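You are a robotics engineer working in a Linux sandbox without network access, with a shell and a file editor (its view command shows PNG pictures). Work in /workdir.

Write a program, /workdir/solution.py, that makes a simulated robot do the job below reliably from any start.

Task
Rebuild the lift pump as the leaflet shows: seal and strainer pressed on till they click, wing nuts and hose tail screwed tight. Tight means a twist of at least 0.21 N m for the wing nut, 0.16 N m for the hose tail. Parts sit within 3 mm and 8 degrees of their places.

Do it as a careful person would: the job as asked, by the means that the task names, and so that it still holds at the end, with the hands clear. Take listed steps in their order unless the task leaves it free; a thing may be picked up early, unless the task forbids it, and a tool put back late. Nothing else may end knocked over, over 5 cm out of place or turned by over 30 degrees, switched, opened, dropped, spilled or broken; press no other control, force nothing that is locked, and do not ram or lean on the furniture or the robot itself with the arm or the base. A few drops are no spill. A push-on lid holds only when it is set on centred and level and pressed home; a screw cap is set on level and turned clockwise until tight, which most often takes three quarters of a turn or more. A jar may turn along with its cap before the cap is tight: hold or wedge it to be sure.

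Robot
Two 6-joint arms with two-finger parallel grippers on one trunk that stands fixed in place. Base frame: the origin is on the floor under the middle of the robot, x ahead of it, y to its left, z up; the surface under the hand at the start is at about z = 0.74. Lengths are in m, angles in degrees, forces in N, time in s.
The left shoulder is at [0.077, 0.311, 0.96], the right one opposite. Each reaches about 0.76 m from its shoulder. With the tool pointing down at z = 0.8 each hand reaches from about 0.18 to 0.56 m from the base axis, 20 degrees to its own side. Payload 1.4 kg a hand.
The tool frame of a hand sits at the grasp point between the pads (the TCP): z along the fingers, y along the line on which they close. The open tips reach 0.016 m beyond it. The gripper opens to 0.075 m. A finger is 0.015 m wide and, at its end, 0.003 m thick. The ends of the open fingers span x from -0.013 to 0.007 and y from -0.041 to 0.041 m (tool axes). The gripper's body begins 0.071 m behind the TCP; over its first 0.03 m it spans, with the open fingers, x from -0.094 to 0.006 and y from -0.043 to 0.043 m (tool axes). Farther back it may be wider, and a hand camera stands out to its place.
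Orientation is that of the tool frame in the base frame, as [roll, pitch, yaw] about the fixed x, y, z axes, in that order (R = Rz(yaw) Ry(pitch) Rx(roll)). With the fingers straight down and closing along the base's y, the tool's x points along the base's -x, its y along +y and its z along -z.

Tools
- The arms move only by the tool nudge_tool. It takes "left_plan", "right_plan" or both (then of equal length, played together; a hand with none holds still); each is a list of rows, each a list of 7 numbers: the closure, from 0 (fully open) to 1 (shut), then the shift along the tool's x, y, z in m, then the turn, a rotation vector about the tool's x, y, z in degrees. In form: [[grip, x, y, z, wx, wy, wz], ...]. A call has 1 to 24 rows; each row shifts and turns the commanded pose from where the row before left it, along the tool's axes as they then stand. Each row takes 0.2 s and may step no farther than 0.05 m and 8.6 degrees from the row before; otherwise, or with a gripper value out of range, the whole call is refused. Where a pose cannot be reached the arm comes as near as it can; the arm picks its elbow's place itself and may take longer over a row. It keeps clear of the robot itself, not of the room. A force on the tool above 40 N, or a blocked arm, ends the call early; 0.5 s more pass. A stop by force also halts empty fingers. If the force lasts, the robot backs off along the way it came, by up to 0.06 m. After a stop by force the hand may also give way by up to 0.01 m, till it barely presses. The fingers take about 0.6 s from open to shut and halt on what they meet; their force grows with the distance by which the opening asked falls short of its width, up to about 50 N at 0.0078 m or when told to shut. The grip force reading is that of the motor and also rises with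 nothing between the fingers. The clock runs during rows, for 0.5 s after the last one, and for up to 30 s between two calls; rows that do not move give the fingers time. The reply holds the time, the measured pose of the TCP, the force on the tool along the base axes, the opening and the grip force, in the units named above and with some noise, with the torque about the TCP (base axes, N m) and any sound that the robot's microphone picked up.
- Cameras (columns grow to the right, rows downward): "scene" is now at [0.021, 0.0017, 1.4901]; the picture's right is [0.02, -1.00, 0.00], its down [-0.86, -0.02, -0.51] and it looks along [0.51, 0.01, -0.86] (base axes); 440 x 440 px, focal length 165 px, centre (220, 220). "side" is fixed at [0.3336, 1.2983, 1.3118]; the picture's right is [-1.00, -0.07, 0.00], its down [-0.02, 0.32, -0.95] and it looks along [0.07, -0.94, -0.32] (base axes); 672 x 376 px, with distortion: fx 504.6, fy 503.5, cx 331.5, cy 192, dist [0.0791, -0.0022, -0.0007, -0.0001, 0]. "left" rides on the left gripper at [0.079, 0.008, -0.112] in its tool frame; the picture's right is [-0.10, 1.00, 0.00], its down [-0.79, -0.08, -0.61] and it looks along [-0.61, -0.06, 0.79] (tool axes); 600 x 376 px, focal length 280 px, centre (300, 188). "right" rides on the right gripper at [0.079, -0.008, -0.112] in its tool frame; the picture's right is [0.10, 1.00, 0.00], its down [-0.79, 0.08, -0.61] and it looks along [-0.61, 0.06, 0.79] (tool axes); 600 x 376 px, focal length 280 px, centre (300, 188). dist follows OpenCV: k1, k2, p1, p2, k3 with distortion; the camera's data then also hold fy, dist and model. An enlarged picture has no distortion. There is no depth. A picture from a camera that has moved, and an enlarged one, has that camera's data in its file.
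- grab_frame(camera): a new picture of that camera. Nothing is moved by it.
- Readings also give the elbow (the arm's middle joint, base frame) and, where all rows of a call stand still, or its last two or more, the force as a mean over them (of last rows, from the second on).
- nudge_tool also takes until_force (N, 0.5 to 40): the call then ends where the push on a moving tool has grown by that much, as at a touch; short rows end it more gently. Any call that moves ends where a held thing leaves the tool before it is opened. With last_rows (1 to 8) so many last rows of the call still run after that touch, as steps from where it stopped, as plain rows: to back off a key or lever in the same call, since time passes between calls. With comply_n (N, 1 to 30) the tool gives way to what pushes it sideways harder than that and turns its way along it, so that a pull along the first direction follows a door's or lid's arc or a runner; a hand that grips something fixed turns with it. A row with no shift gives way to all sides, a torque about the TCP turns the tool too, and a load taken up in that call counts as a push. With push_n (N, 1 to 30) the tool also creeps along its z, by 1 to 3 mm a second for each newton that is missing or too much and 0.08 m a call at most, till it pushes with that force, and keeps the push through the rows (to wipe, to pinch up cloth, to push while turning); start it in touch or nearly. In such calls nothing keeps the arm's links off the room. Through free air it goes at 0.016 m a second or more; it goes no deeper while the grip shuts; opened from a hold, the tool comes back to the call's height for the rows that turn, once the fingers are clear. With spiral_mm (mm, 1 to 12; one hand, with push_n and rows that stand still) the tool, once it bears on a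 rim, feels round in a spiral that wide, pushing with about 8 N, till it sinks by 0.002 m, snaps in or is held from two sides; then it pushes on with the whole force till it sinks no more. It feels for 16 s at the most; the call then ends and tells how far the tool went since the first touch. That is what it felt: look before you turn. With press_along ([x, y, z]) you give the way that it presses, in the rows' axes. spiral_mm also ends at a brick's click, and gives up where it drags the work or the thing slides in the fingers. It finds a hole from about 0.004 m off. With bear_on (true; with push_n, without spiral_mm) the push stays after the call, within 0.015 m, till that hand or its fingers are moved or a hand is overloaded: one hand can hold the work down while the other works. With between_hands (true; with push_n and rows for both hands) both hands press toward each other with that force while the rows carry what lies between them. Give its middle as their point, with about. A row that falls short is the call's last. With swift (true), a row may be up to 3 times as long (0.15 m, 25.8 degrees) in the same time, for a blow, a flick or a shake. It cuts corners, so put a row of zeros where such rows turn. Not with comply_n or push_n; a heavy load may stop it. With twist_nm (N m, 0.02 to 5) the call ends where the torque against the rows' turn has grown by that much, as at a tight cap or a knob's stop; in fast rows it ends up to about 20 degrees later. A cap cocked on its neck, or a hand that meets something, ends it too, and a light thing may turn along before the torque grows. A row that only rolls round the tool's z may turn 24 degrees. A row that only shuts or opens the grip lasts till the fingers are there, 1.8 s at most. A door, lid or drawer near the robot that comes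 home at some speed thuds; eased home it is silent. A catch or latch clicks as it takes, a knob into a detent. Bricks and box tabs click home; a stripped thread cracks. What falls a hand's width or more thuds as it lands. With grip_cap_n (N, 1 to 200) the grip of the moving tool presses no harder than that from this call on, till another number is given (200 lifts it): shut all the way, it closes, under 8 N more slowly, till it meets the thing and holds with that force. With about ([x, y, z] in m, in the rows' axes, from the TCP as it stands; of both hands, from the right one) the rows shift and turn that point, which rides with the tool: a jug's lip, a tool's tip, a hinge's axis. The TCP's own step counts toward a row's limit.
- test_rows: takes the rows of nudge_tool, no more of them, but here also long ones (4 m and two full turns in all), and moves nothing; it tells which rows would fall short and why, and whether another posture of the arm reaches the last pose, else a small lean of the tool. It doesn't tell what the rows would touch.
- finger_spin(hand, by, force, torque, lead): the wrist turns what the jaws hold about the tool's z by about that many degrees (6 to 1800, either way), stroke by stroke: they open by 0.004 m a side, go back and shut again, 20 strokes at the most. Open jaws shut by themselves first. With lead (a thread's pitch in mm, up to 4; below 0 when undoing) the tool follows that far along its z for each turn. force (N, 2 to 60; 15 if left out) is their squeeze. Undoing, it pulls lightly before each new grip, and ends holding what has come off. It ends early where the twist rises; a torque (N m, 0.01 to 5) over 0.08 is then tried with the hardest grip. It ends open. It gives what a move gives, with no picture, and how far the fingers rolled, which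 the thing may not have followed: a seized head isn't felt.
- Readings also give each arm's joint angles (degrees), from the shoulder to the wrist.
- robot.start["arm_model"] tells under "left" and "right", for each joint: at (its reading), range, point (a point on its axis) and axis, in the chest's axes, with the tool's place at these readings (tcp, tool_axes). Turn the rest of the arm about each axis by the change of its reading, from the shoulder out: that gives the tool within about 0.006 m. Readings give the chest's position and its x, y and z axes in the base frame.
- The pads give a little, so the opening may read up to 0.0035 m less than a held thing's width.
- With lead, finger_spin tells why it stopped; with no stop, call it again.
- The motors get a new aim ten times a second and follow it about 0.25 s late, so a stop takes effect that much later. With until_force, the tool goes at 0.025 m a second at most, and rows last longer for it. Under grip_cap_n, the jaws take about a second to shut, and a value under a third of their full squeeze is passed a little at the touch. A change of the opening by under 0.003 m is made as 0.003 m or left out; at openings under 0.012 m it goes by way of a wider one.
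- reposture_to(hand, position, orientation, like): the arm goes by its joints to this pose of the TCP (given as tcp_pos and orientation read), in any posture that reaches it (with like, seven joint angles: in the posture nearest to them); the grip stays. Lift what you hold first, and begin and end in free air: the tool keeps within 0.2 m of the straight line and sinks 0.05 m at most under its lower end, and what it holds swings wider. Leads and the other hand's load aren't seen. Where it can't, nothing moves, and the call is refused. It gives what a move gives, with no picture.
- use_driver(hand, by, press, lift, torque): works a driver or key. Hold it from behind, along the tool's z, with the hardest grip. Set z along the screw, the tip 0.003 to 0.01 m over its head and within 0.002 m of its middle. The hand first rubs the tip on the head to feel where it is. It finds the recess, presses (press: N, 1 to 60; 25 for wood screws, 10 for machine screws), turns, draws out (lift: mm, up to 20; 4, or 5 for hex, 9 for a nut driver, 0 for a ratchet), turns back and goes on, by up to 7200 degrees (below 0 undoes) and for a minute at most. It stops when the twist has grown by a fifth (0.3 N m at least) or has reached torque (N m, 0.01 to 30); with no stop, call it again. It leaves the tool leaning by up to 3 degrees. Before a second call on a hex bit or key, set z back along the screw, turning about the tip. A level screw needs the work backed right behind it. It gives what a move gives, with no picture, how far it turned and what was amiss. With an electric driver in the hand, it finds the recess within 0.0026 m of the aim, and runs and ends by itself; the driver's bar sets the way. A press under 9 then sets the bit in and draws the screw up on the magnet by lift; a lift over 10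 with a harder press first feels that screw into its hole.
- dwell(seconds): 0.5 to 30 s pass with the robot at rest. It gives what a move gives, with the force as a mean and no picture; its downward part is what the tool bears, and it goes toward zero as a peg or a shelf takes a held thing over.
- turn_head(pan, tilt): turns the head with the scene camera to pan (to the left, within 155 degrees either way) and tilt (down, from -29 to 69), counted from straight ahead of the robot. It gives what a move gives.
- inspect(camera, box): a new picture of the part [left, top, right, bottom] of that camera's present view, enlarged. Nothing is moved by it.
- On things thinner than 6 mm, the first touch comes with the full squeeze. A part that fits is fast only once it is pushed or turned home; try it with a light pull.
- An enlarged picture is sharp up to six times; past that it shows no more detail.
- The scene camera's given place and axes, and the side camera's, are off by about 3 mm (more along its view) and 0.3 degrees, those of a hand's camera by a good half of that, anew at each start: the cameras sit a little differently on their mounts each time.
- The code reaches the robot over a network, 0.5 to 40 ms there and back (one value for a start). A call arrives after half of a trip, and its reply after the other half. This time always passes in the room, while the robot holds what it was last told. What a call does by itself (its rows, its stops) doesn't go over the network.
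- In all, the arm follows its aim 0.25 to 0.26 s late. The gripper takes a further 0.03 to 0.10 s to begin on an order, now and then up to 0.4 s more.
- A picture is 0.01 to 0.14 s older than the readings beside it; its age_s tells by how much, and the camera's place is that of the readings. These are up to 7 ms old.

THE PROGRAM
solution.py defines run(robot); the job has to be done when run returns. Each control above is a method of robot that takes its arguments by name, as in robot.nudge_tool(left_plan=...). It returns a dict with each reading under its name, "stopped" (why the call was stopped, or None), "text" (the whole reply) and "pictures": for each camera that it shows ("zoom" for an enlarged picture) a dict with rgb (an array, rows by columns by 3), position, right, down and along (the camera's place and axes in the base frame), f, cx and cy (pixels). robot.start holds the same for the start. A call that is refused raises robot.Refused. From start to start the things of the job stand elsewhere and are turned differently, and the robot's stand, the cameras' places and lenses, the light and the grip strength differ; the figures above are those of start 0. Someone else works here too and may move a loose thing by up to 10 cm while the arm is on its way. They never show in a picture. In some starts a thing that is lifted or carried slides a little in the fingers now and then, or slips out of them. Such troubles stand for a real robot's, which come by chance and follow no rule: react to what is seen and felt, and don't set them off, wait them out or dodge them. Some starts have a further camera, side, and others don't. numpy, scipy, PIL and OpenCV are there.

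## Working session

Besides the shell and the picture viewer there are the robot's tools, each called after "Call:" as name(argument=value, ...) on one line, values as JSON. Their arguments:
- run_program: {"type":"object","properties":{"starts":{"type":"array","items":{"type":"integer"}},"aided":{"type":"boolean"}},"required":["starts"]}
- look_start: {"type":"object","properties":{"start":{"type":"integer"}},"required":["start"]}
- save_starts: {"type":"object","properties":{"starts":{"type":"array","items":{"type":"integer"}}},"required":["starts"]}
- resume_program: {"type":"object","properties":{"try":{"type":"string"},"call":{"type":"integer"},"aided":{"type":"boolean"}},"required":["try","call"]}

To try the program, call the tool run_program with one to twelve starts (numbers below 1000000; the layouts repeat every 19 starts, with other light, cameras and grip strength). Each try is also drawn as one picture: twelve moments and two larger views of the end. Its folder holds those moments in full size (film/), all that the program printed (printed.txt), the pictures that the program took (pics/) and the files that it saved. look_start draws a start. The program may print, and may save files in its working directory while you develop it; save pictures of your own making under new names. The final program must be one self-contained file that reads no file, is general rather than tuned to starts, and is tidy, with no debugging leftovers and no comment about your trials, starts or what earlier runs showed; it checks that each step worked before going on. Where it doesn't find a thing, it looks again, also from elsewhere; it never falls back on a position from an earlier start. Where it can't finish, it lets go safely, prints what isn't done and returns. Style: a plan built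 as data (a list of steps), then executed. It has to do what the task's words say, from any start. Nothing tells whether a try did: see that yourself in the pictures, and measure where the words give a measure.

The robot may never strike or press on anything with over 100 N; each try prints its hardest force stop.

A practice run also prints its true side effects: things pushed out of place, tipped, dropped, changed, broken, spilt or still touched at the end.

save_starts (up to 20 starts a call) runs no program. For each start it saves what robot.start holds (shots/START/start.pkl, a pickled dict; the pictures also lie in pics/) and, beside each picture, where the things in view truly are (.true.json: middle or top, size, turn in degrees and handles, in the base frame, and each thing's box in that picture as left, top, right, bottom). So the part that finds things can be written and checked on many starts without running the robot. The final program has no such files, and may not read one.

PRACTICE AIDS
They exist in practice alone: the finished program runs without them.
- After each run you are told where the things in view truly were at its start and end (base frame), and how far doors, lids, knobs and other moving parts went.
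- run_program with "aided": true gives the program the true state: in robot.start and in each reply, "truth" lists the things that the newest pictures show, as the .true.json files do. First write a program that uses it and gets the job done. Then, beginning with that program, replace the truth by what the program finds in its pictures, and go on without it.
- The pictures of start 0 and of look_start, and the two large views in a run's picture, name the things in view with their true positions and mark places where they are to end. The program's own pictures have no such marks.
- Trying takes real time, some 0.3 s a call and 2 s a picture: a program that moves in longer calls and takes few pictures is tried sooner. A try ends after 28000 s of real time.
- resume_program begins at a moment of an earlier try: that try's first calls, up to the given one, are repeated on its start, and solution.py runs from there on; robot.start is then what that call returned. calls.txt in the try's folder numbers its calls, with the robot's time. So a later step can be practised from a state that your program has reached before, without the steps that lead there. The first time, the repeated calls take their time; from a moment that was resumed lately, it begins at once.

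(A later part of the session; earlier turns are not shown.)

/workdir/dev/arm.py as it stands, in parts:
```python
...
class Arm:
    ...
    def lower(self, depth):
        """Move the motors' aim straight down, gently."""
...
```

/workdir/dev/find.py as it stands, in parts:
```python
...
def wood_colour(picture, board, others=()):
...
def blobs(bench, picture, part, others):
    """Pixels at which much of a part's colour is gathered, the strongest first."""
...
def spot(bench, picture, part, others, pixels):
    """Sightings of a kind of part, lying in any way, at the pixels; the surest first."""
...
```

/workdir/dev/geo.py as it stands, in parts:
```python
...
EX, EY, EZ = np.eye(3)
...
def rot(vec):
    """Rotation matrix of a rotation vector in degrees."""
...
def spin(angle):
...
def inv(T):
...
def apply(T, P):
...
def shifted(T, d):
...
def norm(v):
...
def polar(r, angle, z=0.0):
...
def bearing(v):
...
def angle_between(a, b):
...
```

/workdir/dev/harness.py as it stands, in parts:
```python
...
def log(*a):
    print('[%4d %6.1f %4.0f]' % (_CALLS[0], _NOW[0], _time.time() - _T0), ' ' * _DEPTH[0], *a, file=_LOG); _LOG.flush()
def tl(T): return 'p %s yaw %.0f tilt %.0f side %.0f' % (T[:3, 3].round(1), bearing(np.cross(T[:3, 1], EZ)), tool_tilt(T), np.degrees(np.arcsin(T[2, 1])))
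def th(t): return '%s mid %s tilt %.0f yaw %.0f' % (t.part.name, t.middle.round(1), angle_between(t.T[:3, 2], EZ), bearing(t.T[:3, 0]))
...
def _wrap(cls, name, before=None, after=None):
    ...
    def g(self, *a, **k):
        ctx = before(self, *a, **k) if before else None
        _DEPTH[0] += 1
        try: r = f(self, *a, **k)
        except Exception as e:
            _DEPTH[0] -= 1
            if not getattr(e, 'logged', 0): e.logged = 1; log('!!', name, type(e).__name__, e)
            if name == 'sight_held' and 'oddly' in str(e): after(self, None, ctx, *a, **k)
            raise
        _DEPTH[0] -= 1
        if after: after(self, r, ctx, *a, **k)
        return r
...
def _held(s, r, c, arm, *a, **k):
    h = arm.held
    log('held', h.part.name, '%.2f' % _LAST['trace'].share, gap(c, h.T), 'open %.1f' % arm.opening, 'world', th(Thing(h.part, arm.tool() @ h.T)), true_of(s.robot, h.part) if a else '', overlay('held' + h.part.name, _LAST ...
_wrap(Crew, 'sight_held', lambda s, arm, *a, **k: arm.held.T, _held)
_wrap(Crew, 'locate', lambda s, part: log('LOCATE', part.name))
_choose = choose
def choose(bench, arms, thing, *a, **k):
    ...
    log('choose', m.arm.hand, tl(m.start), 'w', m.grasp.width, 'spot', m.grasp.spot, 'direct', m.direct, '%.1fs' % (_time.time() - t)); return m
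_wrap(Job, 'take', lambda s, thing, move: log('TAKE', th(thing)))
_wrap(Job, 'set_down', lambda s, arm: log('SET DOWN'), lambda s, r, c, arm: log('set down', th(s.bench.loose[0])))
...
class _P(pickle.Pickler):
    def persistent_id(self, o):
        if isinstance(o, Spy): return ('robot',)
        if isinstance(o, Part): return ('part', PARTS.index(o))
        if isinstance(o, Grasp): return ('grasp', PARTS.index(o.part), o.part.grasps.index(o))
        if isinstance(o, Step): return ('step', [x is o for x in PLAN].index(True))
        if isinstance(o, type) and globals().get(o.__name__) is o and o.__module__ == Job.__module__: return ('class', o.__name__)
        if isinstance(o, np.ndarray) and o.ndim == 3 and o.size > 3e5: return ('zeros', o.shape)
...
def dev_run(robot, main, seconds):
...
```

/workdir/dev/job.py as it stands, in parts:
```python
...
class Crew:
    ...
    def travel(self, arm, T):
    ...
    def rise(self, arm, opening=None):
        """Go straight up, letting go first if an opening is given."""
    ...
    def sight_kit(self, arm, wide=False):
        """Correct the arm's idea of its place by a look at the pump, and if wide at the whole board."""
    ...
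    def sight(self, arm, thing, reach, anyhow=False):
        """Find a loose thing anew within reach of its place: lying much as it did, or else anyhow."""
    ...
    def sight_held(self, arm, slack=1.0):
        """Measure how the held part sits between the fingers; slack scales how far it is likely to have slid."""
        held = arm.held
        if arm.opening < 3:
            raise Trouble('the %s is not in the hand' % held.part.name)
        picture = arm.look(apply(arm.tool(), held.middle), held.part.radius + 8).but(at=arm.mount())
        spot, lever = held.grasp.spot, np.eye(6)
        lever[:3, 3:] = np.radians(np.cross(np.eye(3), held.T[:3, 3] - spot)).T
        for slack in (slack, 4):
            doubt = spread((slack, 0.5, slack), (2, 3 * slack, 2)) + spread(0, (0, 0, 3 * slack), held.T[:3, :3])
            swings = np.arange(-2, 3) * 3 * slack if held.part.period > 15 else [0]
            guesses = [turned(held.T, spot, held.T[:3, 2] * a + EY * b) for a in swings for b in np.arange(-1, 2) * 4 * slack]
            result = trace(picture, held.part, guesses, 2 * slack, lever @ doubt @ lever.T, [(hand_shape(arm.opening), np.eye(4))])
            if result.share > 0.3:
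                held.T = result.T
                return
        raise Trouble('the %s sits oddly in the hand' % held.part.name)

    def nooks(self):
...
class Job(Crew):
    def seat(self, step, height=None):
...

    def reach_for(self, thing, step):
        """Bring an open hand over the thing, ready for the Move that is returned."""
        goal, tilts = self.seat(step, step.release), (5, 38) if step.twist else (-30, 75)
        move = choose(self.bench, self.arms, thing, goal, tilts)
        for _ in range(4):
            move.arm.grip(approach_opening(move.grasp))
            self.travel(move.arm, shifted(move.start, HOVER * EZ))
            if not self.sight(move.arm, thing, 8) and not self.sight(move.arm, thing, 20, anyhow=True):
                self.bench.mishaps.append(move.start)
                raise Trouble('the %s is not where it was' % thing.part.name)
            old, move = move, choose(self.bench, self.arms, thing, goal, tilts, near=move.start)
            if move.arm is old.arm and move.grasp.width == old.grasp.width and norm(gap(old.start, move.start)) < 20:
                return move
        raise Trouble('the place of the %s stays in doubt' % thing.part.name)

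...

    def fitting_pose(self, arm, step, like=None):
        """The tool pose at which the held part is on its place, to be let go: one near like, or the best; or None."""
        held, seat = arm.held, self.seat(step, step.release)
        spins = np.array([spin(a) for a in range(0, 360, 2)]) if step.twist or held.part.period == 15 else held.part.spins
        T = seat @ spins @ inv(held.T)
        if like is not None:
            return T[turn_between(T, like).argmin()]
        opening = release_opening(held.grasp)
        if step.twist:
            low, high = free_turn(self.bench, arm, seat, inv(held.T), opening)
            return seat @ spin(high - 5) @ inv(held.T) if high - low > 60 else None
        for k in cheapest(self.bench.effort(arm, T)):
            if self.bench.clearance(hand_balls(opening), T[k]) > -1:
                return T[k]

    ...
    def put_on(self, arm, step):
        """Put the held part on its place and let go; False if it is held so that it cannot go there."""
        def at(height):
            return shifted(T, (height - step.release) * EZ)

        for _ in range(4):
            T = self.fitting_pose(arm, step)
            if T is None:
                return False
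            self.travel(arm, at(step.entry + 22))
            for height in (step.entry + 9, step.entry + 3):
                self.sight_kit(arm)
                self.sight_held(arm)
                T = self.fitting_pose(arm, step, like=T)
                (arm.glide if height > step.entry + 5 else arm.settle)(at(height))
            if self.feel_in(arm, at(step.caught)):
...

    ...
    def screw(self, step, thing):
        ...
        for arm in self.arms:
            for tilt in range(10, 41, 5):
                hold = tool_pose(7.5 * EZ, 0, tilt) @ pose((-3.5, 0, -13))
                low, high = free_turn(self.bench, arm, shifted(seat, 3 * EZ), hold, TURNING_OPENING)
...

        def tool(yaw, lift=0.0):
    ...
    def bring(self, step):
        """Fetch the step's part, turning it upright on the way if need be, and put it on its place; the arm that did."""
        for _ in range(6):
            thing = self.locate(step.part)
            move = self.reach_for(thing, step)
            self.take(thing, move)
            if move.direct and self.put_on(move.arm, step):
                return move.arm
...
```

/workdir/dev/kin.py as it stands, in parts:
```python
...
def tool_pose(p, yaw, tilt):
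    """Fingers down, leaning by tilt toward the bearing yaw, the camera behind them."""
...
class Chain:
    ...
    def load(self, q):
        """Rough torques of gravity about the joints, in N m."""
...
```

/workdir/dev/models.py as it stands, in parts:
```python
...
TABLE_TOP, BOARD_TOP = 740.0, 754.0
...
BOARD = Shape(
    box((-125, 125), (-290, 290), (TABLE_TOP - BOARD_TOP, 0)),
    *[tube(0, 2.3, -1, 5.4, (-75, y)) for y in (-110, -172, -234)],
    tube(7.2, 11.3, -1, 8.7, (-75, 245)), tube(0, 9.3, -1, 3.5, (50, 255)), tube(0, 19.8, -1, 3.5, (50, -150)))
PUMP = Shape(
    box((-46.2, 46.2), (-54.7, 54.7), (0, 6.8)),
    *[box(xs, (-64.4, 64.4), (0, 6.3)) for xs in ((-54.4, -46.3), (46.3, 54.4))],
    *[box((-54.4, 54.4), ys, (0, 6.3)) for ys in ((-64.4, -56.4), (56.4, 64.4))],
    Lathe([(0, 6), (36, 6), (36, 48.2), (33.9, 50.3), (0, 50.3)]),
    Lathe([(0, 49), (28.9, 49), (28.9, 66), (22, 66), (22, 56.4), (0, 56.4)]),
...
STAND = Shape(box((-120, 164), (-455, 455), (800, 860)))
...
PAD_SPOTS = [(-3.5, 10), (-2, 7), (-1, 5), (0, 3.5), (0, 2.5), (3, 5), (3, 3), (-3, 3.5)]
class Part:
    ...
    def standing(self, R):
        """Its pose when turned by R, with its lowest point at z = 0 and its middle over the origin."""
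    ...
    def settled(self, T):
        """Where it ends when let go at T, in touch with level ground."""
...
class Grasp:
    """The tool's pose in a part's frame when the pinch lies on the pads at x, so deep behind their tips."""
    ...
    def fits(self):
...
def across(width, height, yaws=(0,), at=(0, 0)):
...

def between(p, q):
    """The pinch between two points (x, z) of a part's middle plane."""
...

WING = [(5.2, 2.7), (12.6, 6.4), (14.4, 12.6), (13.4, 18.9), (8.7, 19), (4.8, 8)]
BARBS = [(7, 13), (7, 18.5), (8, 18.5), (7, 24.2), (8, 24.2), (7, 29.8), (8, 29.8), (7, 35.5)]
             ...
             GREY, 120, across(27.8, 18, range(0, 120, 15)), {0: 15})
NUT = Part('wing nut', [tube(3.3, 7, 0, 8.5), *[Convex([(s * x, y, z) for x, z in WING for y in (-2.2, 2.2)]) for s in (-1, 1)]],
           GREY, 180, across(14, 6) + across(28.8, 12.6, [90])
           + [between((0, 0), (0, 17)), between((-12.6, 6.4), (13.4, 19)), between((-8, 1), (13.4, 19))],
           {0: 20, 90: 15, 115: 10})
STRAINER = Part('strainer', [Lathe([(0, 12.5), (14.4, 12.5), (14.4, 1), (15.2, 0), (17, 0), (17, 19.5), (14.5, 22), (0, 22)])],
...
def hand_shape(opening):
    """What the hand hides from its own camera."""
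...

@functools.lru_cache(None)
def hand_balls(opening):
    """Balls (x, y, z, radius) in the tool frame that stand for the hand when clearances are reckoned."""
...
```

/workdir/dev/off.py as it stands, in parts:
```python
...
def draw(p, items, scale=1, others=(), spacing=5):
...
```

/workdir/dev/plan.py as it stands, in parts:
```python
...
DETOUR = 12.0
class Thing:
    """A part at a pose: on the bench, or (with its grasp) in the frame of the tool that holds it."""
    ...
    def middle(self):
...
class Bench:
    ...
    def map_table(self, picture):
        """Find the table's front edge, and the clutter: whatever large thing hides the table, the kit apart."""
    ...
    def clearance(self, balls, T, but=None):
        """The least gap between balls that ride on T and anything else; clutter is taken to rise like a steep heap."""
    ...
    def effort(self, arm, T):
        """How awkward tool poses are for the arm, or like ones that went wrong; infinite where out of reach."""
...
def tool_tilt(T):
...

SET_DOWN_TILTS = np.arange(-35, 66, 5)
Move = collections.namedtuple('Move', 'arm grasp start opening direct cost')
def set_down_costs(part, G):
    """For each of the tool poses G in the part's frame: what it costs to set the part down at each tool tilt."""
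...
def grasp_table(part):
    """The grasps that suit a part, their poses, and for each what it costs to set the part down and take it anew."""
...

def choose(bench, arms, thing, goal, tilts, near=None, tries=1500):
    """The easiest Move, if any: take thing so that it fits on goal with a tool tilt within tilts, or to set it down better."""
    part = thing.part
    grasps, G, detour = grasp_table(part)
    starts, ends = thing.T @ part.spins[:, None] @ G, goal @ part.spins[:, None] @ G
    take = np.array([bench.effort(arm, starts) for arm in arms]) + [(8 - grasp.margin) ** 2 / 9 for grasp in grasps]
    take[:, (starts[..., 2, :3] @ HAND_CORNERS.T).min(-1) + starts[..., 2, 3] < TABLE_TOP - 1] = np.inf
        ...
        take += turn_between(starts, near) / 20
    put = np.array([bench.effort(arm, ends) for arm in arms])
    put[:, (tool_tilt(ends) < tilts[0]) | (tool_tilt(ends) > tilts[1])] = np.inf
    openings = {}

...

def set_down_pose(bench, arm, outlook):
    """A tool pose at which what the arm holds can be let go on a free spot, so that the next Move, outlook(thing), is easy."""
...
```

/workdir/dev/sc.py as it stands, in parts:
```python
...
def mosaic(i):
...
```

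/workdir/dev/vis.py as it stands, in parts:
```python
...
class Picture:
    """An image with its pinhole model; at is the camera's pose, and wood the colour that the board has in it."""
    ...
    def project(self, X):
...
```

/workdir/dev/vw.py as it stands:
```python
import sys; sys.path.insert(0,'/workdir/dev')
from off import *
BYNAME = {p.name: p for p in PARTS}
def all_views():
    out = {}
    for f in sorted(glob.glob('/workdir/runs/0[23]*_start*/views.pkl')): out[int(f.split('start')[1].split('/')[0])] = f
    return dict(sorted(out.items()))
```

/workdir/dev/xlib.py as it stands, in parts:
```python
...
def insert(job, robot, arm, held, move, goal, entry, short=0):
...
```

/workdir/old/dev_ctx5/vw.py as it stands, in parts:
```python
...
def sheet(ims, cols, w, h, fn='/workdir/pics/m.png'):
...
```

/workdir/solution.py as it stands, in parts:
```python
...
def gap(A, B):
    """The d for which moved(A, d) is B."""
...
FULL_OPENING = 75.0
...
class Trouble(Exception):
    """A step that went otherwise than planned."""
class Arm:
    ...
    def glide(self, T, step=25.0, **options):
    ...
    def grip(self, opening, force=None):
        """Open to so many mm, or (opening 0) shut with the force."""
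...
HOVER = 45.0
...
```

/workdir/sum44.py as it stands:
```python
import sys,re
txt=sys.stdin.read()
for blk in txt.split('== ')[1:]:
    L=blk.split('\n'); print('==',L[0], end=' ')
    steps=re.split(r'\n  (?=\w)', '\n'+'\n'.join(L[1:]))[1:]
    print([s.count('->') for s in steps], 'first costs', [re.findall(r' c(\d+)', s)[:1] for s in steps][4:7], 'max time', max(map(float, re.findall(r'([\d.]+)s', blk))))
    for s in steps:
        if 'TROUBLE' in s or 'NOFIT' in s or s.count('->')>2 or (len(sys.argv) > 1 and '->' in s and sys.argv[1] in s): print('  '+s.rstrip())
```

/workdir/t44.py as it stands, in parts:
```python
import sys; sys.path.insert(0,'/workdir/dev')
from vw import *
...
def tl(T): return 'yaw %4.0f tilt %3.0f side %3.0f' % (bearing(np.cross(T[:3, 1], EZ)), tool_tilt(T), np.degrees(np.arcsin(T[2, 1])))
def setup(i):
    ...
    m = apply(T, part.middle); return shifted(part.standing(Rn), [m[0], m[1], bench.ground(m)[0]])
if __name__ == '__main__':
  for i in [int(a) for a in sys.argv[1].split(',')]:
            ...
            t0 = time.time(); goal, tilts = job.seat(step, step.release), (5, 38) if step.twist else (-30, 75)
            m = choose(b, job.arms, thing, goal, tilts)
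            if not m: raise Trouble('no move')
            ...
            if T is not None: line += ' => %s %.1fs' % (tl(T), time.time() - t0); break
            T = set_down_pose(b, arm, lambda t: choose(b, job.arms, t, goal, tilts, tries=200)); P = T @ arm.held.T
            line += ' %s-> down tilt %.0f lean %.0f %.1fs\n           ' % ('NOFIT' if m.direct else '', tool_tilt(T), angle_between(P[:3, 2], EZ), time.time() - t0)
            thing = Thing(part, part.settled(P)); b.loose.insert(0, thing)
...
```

```bash
cd /workdir; python3 - <<'E'
s=open('dev/plan.py').read()
s=s.replace('''def choose(bench, arms, thing, goal, tilts, near=None, tries=1500):
    """The easiest Move, if any: take thing so that it fits on goal with a tool tilt within tilts, or to set it down better."""''','''def choose(bench, arms, goal, screwed, thing, near=None, tries=1500):
    """The easiest Move, if any: take thing so that it fits on goal, and turns there if screwed, or to set it down better."""''')
s=s.replace('''    starts, ends = thing.T @ part.spins[:, None] @ G, goal @ part.spins[:, None] @ G
''','''    starts, ends = thing.T @ part.spins[:, None] @ G, goal @ (ROUND if screwed else part.spins)[:, None] @ G
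''')
s=s.replace('''    put[:, (tool_tilt(ends) < tilts[0]) | (tool_tilt(ends) > tilts[1])] = np.inf
''','''    if screwed:
        put[:, np.abs(tool_tilt(ends) - 25) > 22] = np.inf
        put = (put + ndimage.maximum_filter1d(put, 7, axis=1, mode='wrap')) / 2
''')
s=s.replace("SET_DOWN_TILTS = np","ROUND = np.array([spin(a) for a in range(0, 360, 15)])\nSET_DOWN_TILTS = np")
open('dev/plan.py','w').write(s)
s=open('t44.py').read()
s=s.replace("choose(b, job.arms, thing, goal, tilts)","choose(b, job.arms, goal, bool(step.twist), thing)").replace("choose(b, job.arms, t, goal, tilts, tries=200)","choose(b, job.arms, goal, bool(step.twist), t, tries=200)")
open('t44.py','w').write(s)
E
grep -A3 "^== 0 \|^== 3 \|^== 14 " all_truth.txt | grep -o "^== [0-9]*\|nut [^;]*;\|leaflet [^;]*;\|motor [^;]*;" | tr '\n' ' '; OMP_NUM_THREADS=1 python3 t44.py 15 | cut -c1-170
cat > /tmp/v16.py <<'E'
import sys; sys.path.insert(0,'/workdir/dev')
from vw import *
from sc import mosaic
ims=[]
for i,pt in ((0,None),(3,None),(14,None)):
    p, truth = mosaic(i)
    n = max((t for t in truth if t['name']=='wing nut'), key=lambda t:t['centre'][0]); print(n)
    ims.append(draw(p.cut(np.array(n['centre'])*1000, 100), [], 3))
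sheet(ims,3,600,600)
E
python3 /tmp/v16.py
```

```text
== 0 motor 0.495 0.03 0.797 -90 0; nut 0.373 -0.25 0.761 33 90; nut 0.576 -0.045 0.761 -156 90; nut 0.634 -0.166 0.746 55 117; == 1 motor 0.495 0.08 0.797 -90 0; nut 0.323 0.01 0.747 -26 90; nut 0.402 -0.111 0.761 -21 90; nut 0.493 -0.103 0.761 -164 90; == 3 motor 0.495 -0.02 0.797 -90 0; nut 0.451 -0.258 0.761 142 90; nut 0.539 -0.344 0.747 -11 90; nut 0.631 -0.098 0.749 -103 76; == 4 motor 0.445 0.03 0.797 -90 0; nut 0.292 -0.219 0.747 30 90; nut 0.391 -0.287 0.747 -81 90; nut 0.561 -0.239 0.761 6 90; == 14 motor 0.495 -0.02 0.797 -90 0; nut 0.397 -0.359 0.747 -176 90; nut 0.403 -0.271 0.761 108 90; nut 0.608 -0.031 0.761 -142 90; == 15 motor 0.545 0.03 0.797 -90 0; nut 0.404 -0.141 0.747 -18 90; nut 0.501 -0.201 0.761 -112 90; nut 0.63 -0.249 0.761 -76 90; == 15 [543.  20.]
  seal      [t0] l yaw   12 tilt  30 side   0 w20+16 (3.0,3.0) c7 0.8s => yaw  -30 tilt  30 side  -0 0.0s
  impeller  [t0] l yaw  -26 tilt  30 side   0 w16+16 (3.0,3.0) c4 1.1s => yaw  -30 tilt  30 side  -0 0.0s
  gasket    [t0] l yaw  -30 tilt  20 side  -0 w16+16 (0.0,3.5) c3 0.4s => yaw  -30 tilt  20 side  -0 0.0s
  cover     [t13] r yaw   95 tilt  31 side -10 w28+16 (-1.0,5.0) c5 0.5s => yaw   45 tilt  40 side   0 0.0s
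  wing nut  [t90] r yaw  110 tilt -12 side  -3 w28+6 (3.0,3.0) c71 0.8s -> down tilt -5 lean 94 1.6s
            [t90] r yaw   33 tilt  60 side   0 w29+16 (3.0,5.0) c22 0.1s -> down tilt -20 lean 10 1.2s
            [t0] r yaw  -47 tilt  40 side   0 w29+16 (-2.0,7.0) c6 0.1s => yaw   85 tilt  40 side   0 0.1s
  wing nut  [t91] r yaw  -22 tilt  51 side  -0 w29+16 (3.0,3.0) c23 0.1s -> down tilt -30 lean 10 1.0s
            [t0] l yaw  -47 tilt  40 side   0 w29+16 (-2.0,7.0) c5 0.1s => yaw   19 tilt  40 side   0 0.1s
  wing nut  [t90] r yaw   12 tilt  50 side  -0 w29+16 (3.0,3.0) c23 0.1s -> down tilt -30 lean 10 0.6s
            [t0] l yaw  -47 tilt  30 side   0 w29+16 (-2.0,7.0) c2 0.1s => yaw   40 tilt  30 side   0 0.1s
  strainer  [t180] l yaw  -59 tilt  50 side   0 w34+16 (-1.0,5.0) c39 0.1s -> down tilt -35 lean 95 0.6s
            [t90] l yaw   47 tilt -30 side -15 w34+16 (-2.0,7.0) c13 0.1s => yaw  -30 tilt  60 side  -0 0.0s
  poppet    [t0] l yaw    0 tilt  30 side  -0 w8+16 (-2.0,7.0) c3 0.1s => yaw  -24 tilt  30 side   0 0.0s
  hose tail [t4] l yaw   -5 tilt  33 side  -2 w16+16 (-3.5,10.0) c2 0.3s => yaw   31 tilt  30 side   0 0.1s
{'name': 'wing nut', 'centre': [0.634, -0.166, 0.746], 'size': [0.03, 0.014, 0.019], 'yaw': 55.0, 'tilt': 117, 'foot_top_z': [0.736, 0.757]}
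{'name': 'wing nut', 'centre': [0.631, -0.098, 0.749], 'size': [0.03, 0.014, 0.019], 'yaw': -103.0, 'tilt': 76, 'foot_top_z': [0.733, 0.764]}
{'name': 'wing nut', 'centre': [0.608, -0.031, 0.761], 'size': [0.03, 0.014, 0.019], 'yaw': -142.0, 'tilt': 90, 'foot_top_z': [0.754, 0.768]}
```

View /workdir/pics/m.png

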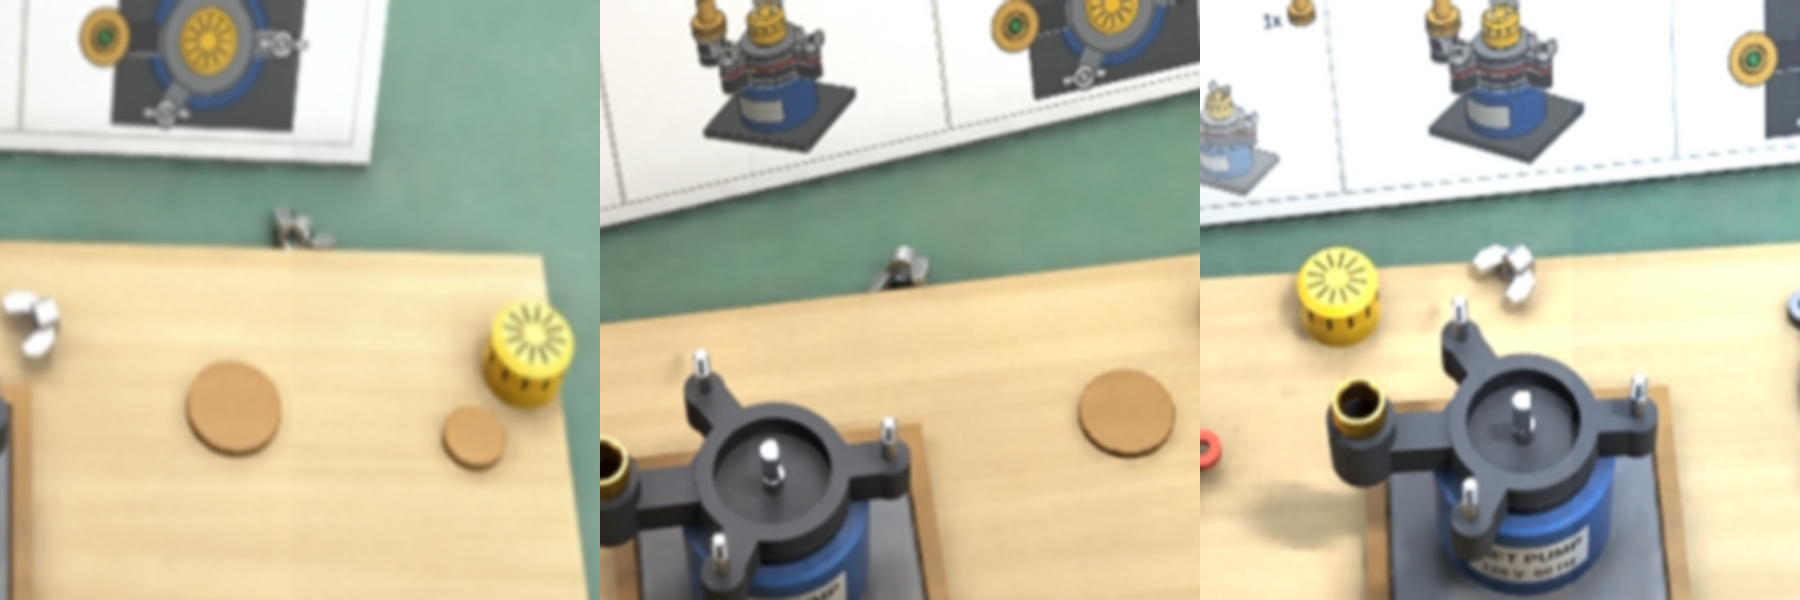

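```bash
cd /workdir; cat > /tmp/d3.py <<'E'
import sys; sys.path.insert(0,'/workdir'); sys.argv=['x']
exec(open('/workdir/t44.py').read().split("if __name__")[0])
ims=[]
def report(job, t):
    b = job.bench; grasps, G, detour = grasp_table(NUT); starts = t.T @ NUT.spins[:, None] @ G
    e = np.array([b.effort(a, starts) for a in job.arms]).min(0); ok = np.argwhere(np.isfinite(e))
    room = np.array([min(b.clearance(hand_balls(o), starts[s, g], t) for o in (grasps[g].width + 6, grasps[g].width + 2)) for s, g in ok])
    print(t.middle.round(), 'tilt %.0f' % angle_between(t.T[:3,2], EZ), 'side %.0f' % np.degrees(np.arcsin(t.T[2,0])), 'axis bearing %.0f' % bearing(t.T[:3,2]), 'n', len(ok))
    for k in np.argsort(-room)[:3]:
        s, g = ok[k]; print('    room %.1f' % room[k], tl(starts[s, g]), 'w', grasps[g].width, grasps[g].spot, 'effort %.0f' % e[s, g])
for s, lay in ((19, 0), (22, 3)):
    D = pickle.load(open(all_views()[s], 'rb')); job = setup(lay); bench = job.bench; bench.board = D['board']; bench.loose = []
    sc = Picture(D['scene']['shot'], D['scene']['at']); sc.wood = wood_colour(sc, bench.board); bench.map_table(sc)
    wood = {c['hand']: wood_colour(Picture(c['shot'], c['at']), D['board'], [(hand_shape(75), c['tool'])]) for c in D['cal']}
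    for v in D['views']:
        if v['part'] != 'wing nut' or v['m'][0] < 610: continue
        p = Picture(v['shot'], v['at'], wood[v['hand']]); others = [(hand_shape(75), v['tool']), (PUMP, D['board']), (STAND, np.eye(4))]
        px = sorted(blobs(bench, p, NUT, others)[:3], key=lambda uv: norm(uv - p.project(v['m'])))
        r = spot(bench, p, NUT, others, px[:1])[0]; ims.append(draw(p, [(NUT.shape, r.T)], 1, others + [(BOARD, bench.board)]))
        print(s, tl(v['tool'])); report(job, Thing(NUT, r.T))
job = setup(14); t = max((t for t in job.bench.loose if t.part is NUT), key=lambda t: t.middle[0]); job.bench.loose = []
for a in range(0, 360, 30):
    T = shifted(NUT.standing(rot(EZ * a) @ rot(EX * 90)), (*t.middle[:2], BOARD_TOP)); m = choose(job.bench, job.arms, job.seat(PLAN[4]), True, Thing(NUT, T))
    print(bearing(T[:3,2]).round(), m and (m.arm.hand, tl(m.start), m.grasp.width, round(m.cost)))
print(bearing(t.T[:3,2]))
sheet(ims,2,600,376)
E
OMP_NUM_THREADS=1 python3 /tmp/d3.py
```

```text
19 yaw   13 tilt  31 side  -0
[ 628. -169.  746.] tilt 117 side -0 axis bearing -34 n 40
    room -4.1 yaw  -34 tilt  33 side  -0 w 28.8 [ 3  0 13] effort 5
    room -4.4 yaw  -34 tilt  33 side  -0 w 28.8 [ 3  0 11] effort 5
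    room -4.9 yaw  -34 tilt  43 side  -0 w 28.8 [ 3  0 11] effort 3
22 yaw   20 tilt  31 side   0
[637. -91. 747.] tilt 122 side 3 axis bearing 62 n 112
    room -4.8 yaw   61 tilt  47 side   3 w 28.8 [ 3  0 13] effort 4
    room -5.0 yaw   39 tilt  33 side -11 w 29 [ 3  0 13] effort 4
    room -5.2 yaw   26 tilt  32 side -18 w 28 [ 3  0 11] effort 7
-90.0 None
-60.0 None
-30.0 ('left', 'yaw  -70 tilt  50 side   0', 28, 41)
-0.0 ('left', 'yaw  -40 tilt  40 side   0', 28, 38)
30.0 None
60.0 ('right', 'yaw   60 tilt  40 side  -0', 28.8, 37)
90.0 ('right', 'yaw   50 tilt  40 side   0', 28, 36)
120.0 ('right', 'yaw   80 tilt  50 side   0', 28, 42)
150.0 ('right', 'yaw   60 tilt  40 side   0', 17, 37)
180.0 ('right', 'yaw   40 tilt  40 side   0', 28, 49)
-150.0 ('right', 'yaw   56 tilt  54 side   0', 29, 30)
-120.0 ('right', 'yaw   60 tilt  50 side   0', 28.8, 23)
127.79181906152814
```

View /workdir/pics/m.png

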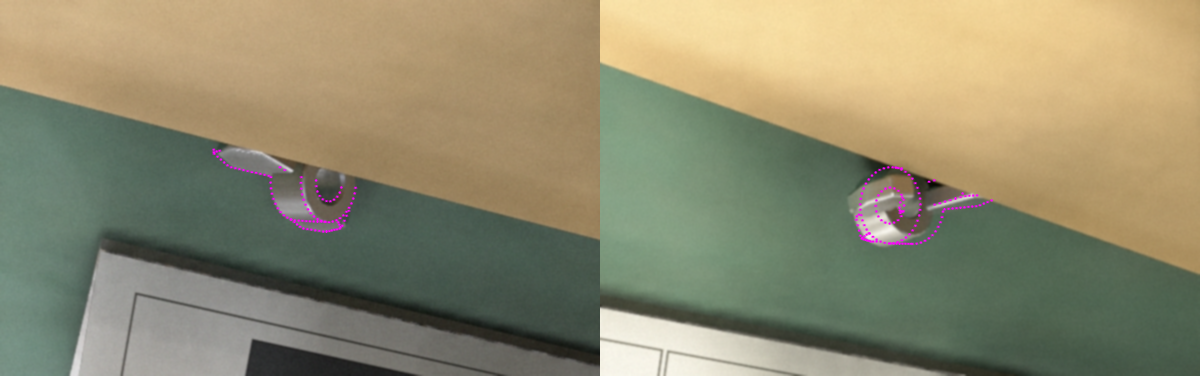

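```bash
cd /workdir; python3 - <<'E'
s=open('dev/models.py').read()
s=s[:s.index("def between(p, q):")]+s[s.index("WING = ["):]
s=s.replace("""GREY, 180, across(14, 6) + across(28.8, 12.6, [90])
           + [between((0, 0), (0, 17)), between((-12.6, 6.4), (13.4, 19)), between((-8, 1), (13.4, 19))],
           {0: 20, 90: 15, 115: 10})""","GREY, 180, across(14, 6) + across(28.8, 12.6, [90]), {0: 20, 90: 15, 115: 10})")
open('dev/models.py','w').write(s)
s=open('dev/plan.py').read()
old=s[s.index("@functools.lru_cache(None)\ndef grasp_table"):s.index("    take = np.array([bench.effort(arm, starts)")]
new='''def grasp_table(part, grasps):
    """The grasps, their poses, and for each what it costs to set the part down and take it anew."""
    G = np.array([grasp.T for grasp in grasps])
    return grasps, G, DETOUR + (set_down_costs(part, G) + ((SET_DOWN_TILTS - 15) / 22) ** 2).min(1)


@functools.lru_cache(None)
def exact_grasps(part):
    return grasp_table(part, [grasp for grasp in part.grasps if grasp.fits()])


def rough_grasps(thing):
    """Pinches from any side, good enough to carry a thing out of a tight spot."""
    grasps = []
    for yaw in range(0, 360, 12):
        side = polar(1, yaw + 90)
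        extent = (apply(thing.T, thing.part.points) - thing.middle) @ side
        centre, width = thing.middle + side * (extent.max() + extent.min()) / 2, min(round(np.ptp(extent)), 59)
        grasps += [Grasp(thing.part, inv(thing.T) @ tool_pose(centre, yaw, tilt), width, *spot)
                   for tilt in range(0, 51, 10) for spot in PAD_SPOTS[2:]]
    return grasp_table(thing.part, grasps)


def choose(bench, arms, goal, screwed, thing, near=None, rough=False, tries=1000):
    """The easiest Move, if any: take thing so that it fits on goal, and turns there if screwed, or to set it down better."""
    part = thing.part
    grasps, G, detour = rough_grasps(thing) if rough else exact_grasps(part)
    starts = thing.T @ part.spins[:1 if rough else None, None] @ G
    ends = goal @ (ROUND if screwed else part.spins)[:, None] @ G
'''
s=s.replace(old,new)
s=s.replace('''    put = np.array([bench.effort(arm, ends) for arm in arms])
''','''    put = np.array([bench.effort(arm, ends) for arm in arms]) + (np.inf if rough else 0)
''')
s=s.replace('''def set_down_pose(bench''','''def next_move(*situation, **options):
    """What choose() gives, or a rough Move where that is much easier."""
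    move = choose(*situation, **options)
    if move is None or move.cost > 40:
        rough = choose(*situation, rough=True, **options)
        if rough and (move is None or rough.cost + 5 < move.cost):
            return rough
    return move


def set_down_pose(bench''')
open('dev/plan.py','w').write(s)
s=open('t44.py').read()
s=s.replace("m = choose(b,","m = next_move(b,")
open('t44.py','w').write(s)
E
(OMP_NUM_THREADS=1 timeout 550 python3 t44.py 0,1,2,3,4,5,6,7,8,9 > a.txt & OMP_NUM_THREADS=1 timeout 550 python3 t44.py 10,11,12,13,14,15,16,17,18 > b.txt; wait); cat a.txt b.txt | python3 sum44.py
```

```text
== 0 [502.  21.] [0, 0, 0, 0, 1, 2, 3, 0, 0, 0] first costs [['29'], ['40'], ['41']] max time 3.3
  wing nut  [t119] r yaw    0 tilt  40 side   0 w28+16 (3.0,3.0) c41 0.2s -> down tilt 40 lean 119 3.3s
            [t115] r yaw    5 tilt  25 side   0 w29+16 (3.0,3.0) c38 0.2s -> down tilt 45 lean 95 1.7s
            [t90] l yaw  -77 tilt  50 side   0 w29+16 (3.0,5.0) c23 0.1s -> down tilt -30 lean 10 0.4s
            [t0] l yaw -103 tilt  20 side  -0 w29+16 (-2.0,7.0) c2 0.1s => yaw   58 tilt  20 side   0 0.1s
== 1 [497.  66.] [0, 0, 0, 0, 1, 1, 1, 0, 0, 0] first costs [['26'], ['23'], ['28']] max time 0.6
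== 2 [495. -27.] [0, 0, 0, 0, 1, 2, 2, 0, 0, 0] first costs [['26'], ['34'], ['33']] max time 2.4
== 3 [494. -29.] [0, 0, 0, 0, 1, 1, 1, 0, 0, 0] first costs [['25'], ['25'], ['34']] max time 1.5
== 4 [447.  16.] [0, 0, 0, 0, 2, 2, 1, 0, 0, 2] first costs [['39'], ['36'], ['30']] max time 2.7
== 5 [392.  16.] [0, 0, 0, 0, 2, 1, 2, 0, 0, 0] first costs [['35'], ['25'], ['39']] max time 2.6
== 6 [397.  21.] [0, 0, 0, 0, 2, 2, 0, 0, 0, 0] first costs [['35'], ['33'], ['1']] max time 2.2
== 7 [348.  18.] [0, 0, 0, 0, 2, 2, 1, 0, 0, 0] first costs [['33'], ['34'], ['32']] max time 2.4
== 8 [402.  15.] [0, 0, 0, 0, 2, 1, 1, 0, 0, 0] first costs [['33'], ['25'], ['35']] max time 2.2
== 9 [491.  22.] [0, 0, 0, 0, 1, 2, 1, 0, 0, 0] first costs [['25'], ['32'], ['32']] max time 1.4
== 10 [440. -31.] [0, 0, 0, 0, 2, 1, 1, 0, 0, 0] first costs [['33'], ['26'], ['26']] max time 2.1
== 11 [445.  20.] [0, 0, 0, 0, 1, 1, 1, 0, 0, 0] first costs [['28'], ['27'], ['23']] max time 0.9
== 12 [496.  72.] [0, 0, 0, 0, 2, 1, 1, 0, 1, 0] first costs [['34'], ['24'], ['31']] max time 1.9
== 13 [398.  28.] [0, 0, 0, 0, 2, 2, 1, 0, 0, 0] first costs [['38'], ['35'], ['33']] max time 2.4
== 14 [491. -33.] [0, 0, 0, 0, 2, 2, 1, 0, 0, 0] first costs [['41'], ['38'], ['23']] max time 2.7
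== 15 [543.  20.] [0, 0, 0, 0, 2, 1, 1, 1, 0, 0] first costs [['33'], ['23'], ['23']] max time 1.1
== 16 [343.  20.] [0, 0, 0, 0, 2, 1, 1, 0, 0] first costs [['36'], ['26'], ['47']] max time 2.5
== 17 [395.  14.] [0, 0, 0, 0, 1, 2, 2, 0, 0, 1] first costs [['23'], ['36'], ['33']] max time 1.4
== 18 [394. -32.] [0, 0, 0, 0, 1, 2, 1, 0, 0, 0] first costs [['35'], ['33'], ['29']] max time 2.5
```

```bash
cd /workdir; python3 - <<'E'
s=open('dev/job.py').read()
old=s[s.index("    def reach_for(self"):s.index("    def fitting_pose(")]
new='''    def errand(self):
        """What the planner needs to know of the present step."""
        step = self.todo[0]
        return self.bench, self.arms, self.seat(step, step.release), bool(step.twist)

    def reach_for(self, thing):
        """Bring an open hand over the thing, ready for the Move that is returned."""
        move = next_move(*self.errand(), thing)
        for _ in range(4):
            if not move:
                raise Trouble('the %s cannot be got at' % thing.part.name)
            move.arm.grip(move.opening)
            self.travel(move.arm, shifted(move.start, HOVER * EZ))
            if not self.sight(move.arm, thing, 8) and not self.sight(move.arm, thing, 20, anyhow=True):
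                self.bench.mishaps.append(move.start)
                raise Trouble('the %s is not where it was' % thing.part.name)
            old, move = move, next_move(*self.errand(), thing, near=move.start)
            if move and move.arm is old.arm and norm(gap(old.start, move.start)) < 20:
                if abs(move.opening - old.opening) > 2:
                    move.arm.grip(move.opening)
                return move
        raise Trouble('the place of the %s stays in doubt' % thing.part.name)

    def take(self, thing, move):
        """Grip the thing from the hover above it and lift it; whether it is seen to sit well in the hand."""
        arm, grasp, planned = move.arm, move.grasp, thing.middle
        arm.glide(shifted(move.start, 22 * EZ))
        arm.glide(move.start, step=8)
        self.sight(arm, thing, 4)
        start = shifted(move.start, np.clip(thing.middle - planned, -4, 4))
        if norm(gap(arm.tool(), start)[:3]) > 1.5:
            arm.glide(start)
        arm.grip(0)
        self.bench.mishaps.append(start)
        if arm.opening < 3:
            raise Trouble('the fingers missed the %s' % thing.part.name)
        arm.held = Thing(thing.part, inv(grasp.T), grasp)
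        self.bench.loose.remove(thing)
        self.rise(arm)
        if not self.sight_held(arm, 2) or not -6 < arm.opening - grasp.width < 4:
            return False
        self.bench.mishaps.pop()
        return True

    def set_down(self, arm):
        """Put what the arm holds on a free spot."""
        held, T = arm.held, set_down_pose(self.bench, arm, functools.partial(choose, *self.errand(), tries=200))
        self.travel(arm, shifted(T, 25 * EZ))
        self.sight_kit(arm, wide=True)
        arm.glide(T, step=6)
        arm.lower(2)
        self.bench.loose.insert(0, Thing(held.part, held.part.settled(T @ held.T)))
        self.rise(arm, min(held.grasp.width + 16, FULL_OPENING))

'''
s=s.replace(old,new)
s=s.replace('''            move = self.reach_for(thing, step)
            self.take(thing, move)
            if move.direct and self.put_on(move.arm, step):''','''            move = self.reach_for(thing)
            if self.take(thing, move) and move.direct and self.put_on(move.arm, step):''')
s=s.replace('''        """Measure how the held part sits between the fingers; slack scales how far it is likely to have slid."""''','''        """Measure how the held part sits between the fingers, slack scaling how far it may have slid; whether it is seen."""''')
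s=s.replace('''                held.T = result.T
                return
        raise Trouble('the %s sits oddly in the hand' % held.part.name)
''','''                held.T = result.T
                return True
        return False
''')
s=s.replace('''                self.sight_held(arm)
                T = self.fitting_pose(arm, step, like=T)''','''                if not self.sight_held(arm):
                    raise Trouble('the %s sits oddly in the hand' % step.part.name)
                T = self.fitting_pose(arm, step, like=T)''')
s=s.replace("for tilt in range(10, 41, 5):\n                hold","for tilt in range(10, 46, 5):\n                hold")
s=s.replace("for _ in range(6):\n            thing = self.locate","for _ in range(7):\n            thing = self.locate")
open('dev/job.py','w').write(s)
s=open('dev/harness.py').read()
s=s.replace("            if name == 'sight_held' and 'oddly' in str(e): after(self, None, ctx, *a, **k)\n","")
s=s.replace("log('held', h.part.name,","log('held', r, h.part.name,")
old=s[s.index("_choose = choose"):s.index("_wrap(Job, 'take'")]
new='''_choose = next_move
def next_move(*a, **k):
    t = _time.time(); m = _choose(*a, **k)
    log('choose', m and (m.arm.hand, tl(m.start), 'w %.0f/%.0f' % (m.grasp.width, m.opening), m.grasp.spot, 'direct' if m.direct else 'detour', 'rough' * (m.grasp not in m.grasp.part.grasps), 'c%.0f %.1fs' % (m.cost, _time.time() - t))); return m
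'''
s=s.replace(old,new)
s=s.replace("if isinstance(o, Grasp): return","if isinstance(o, Grasp) and o in o.part.grasps: return")
open('dev/harness.py','w').write(s)
E
./build.sh full; pip list 2>/dev/null | grep -i "flake\|lint"; python3 -c "
import time; t=time.time(); exec(open('/workdir/solution.py').read().split('# ======================= development')[0]); print(time.time()-t)"
```

```text
0.38118720054626465
```

```bash
cd /workdir; cat > dev/full.py <<'E'
TRIES = 3
def run(robot): dev_run(robot, Job.work, 3000)
E
./build.sh full
```

```text
(no output)
```

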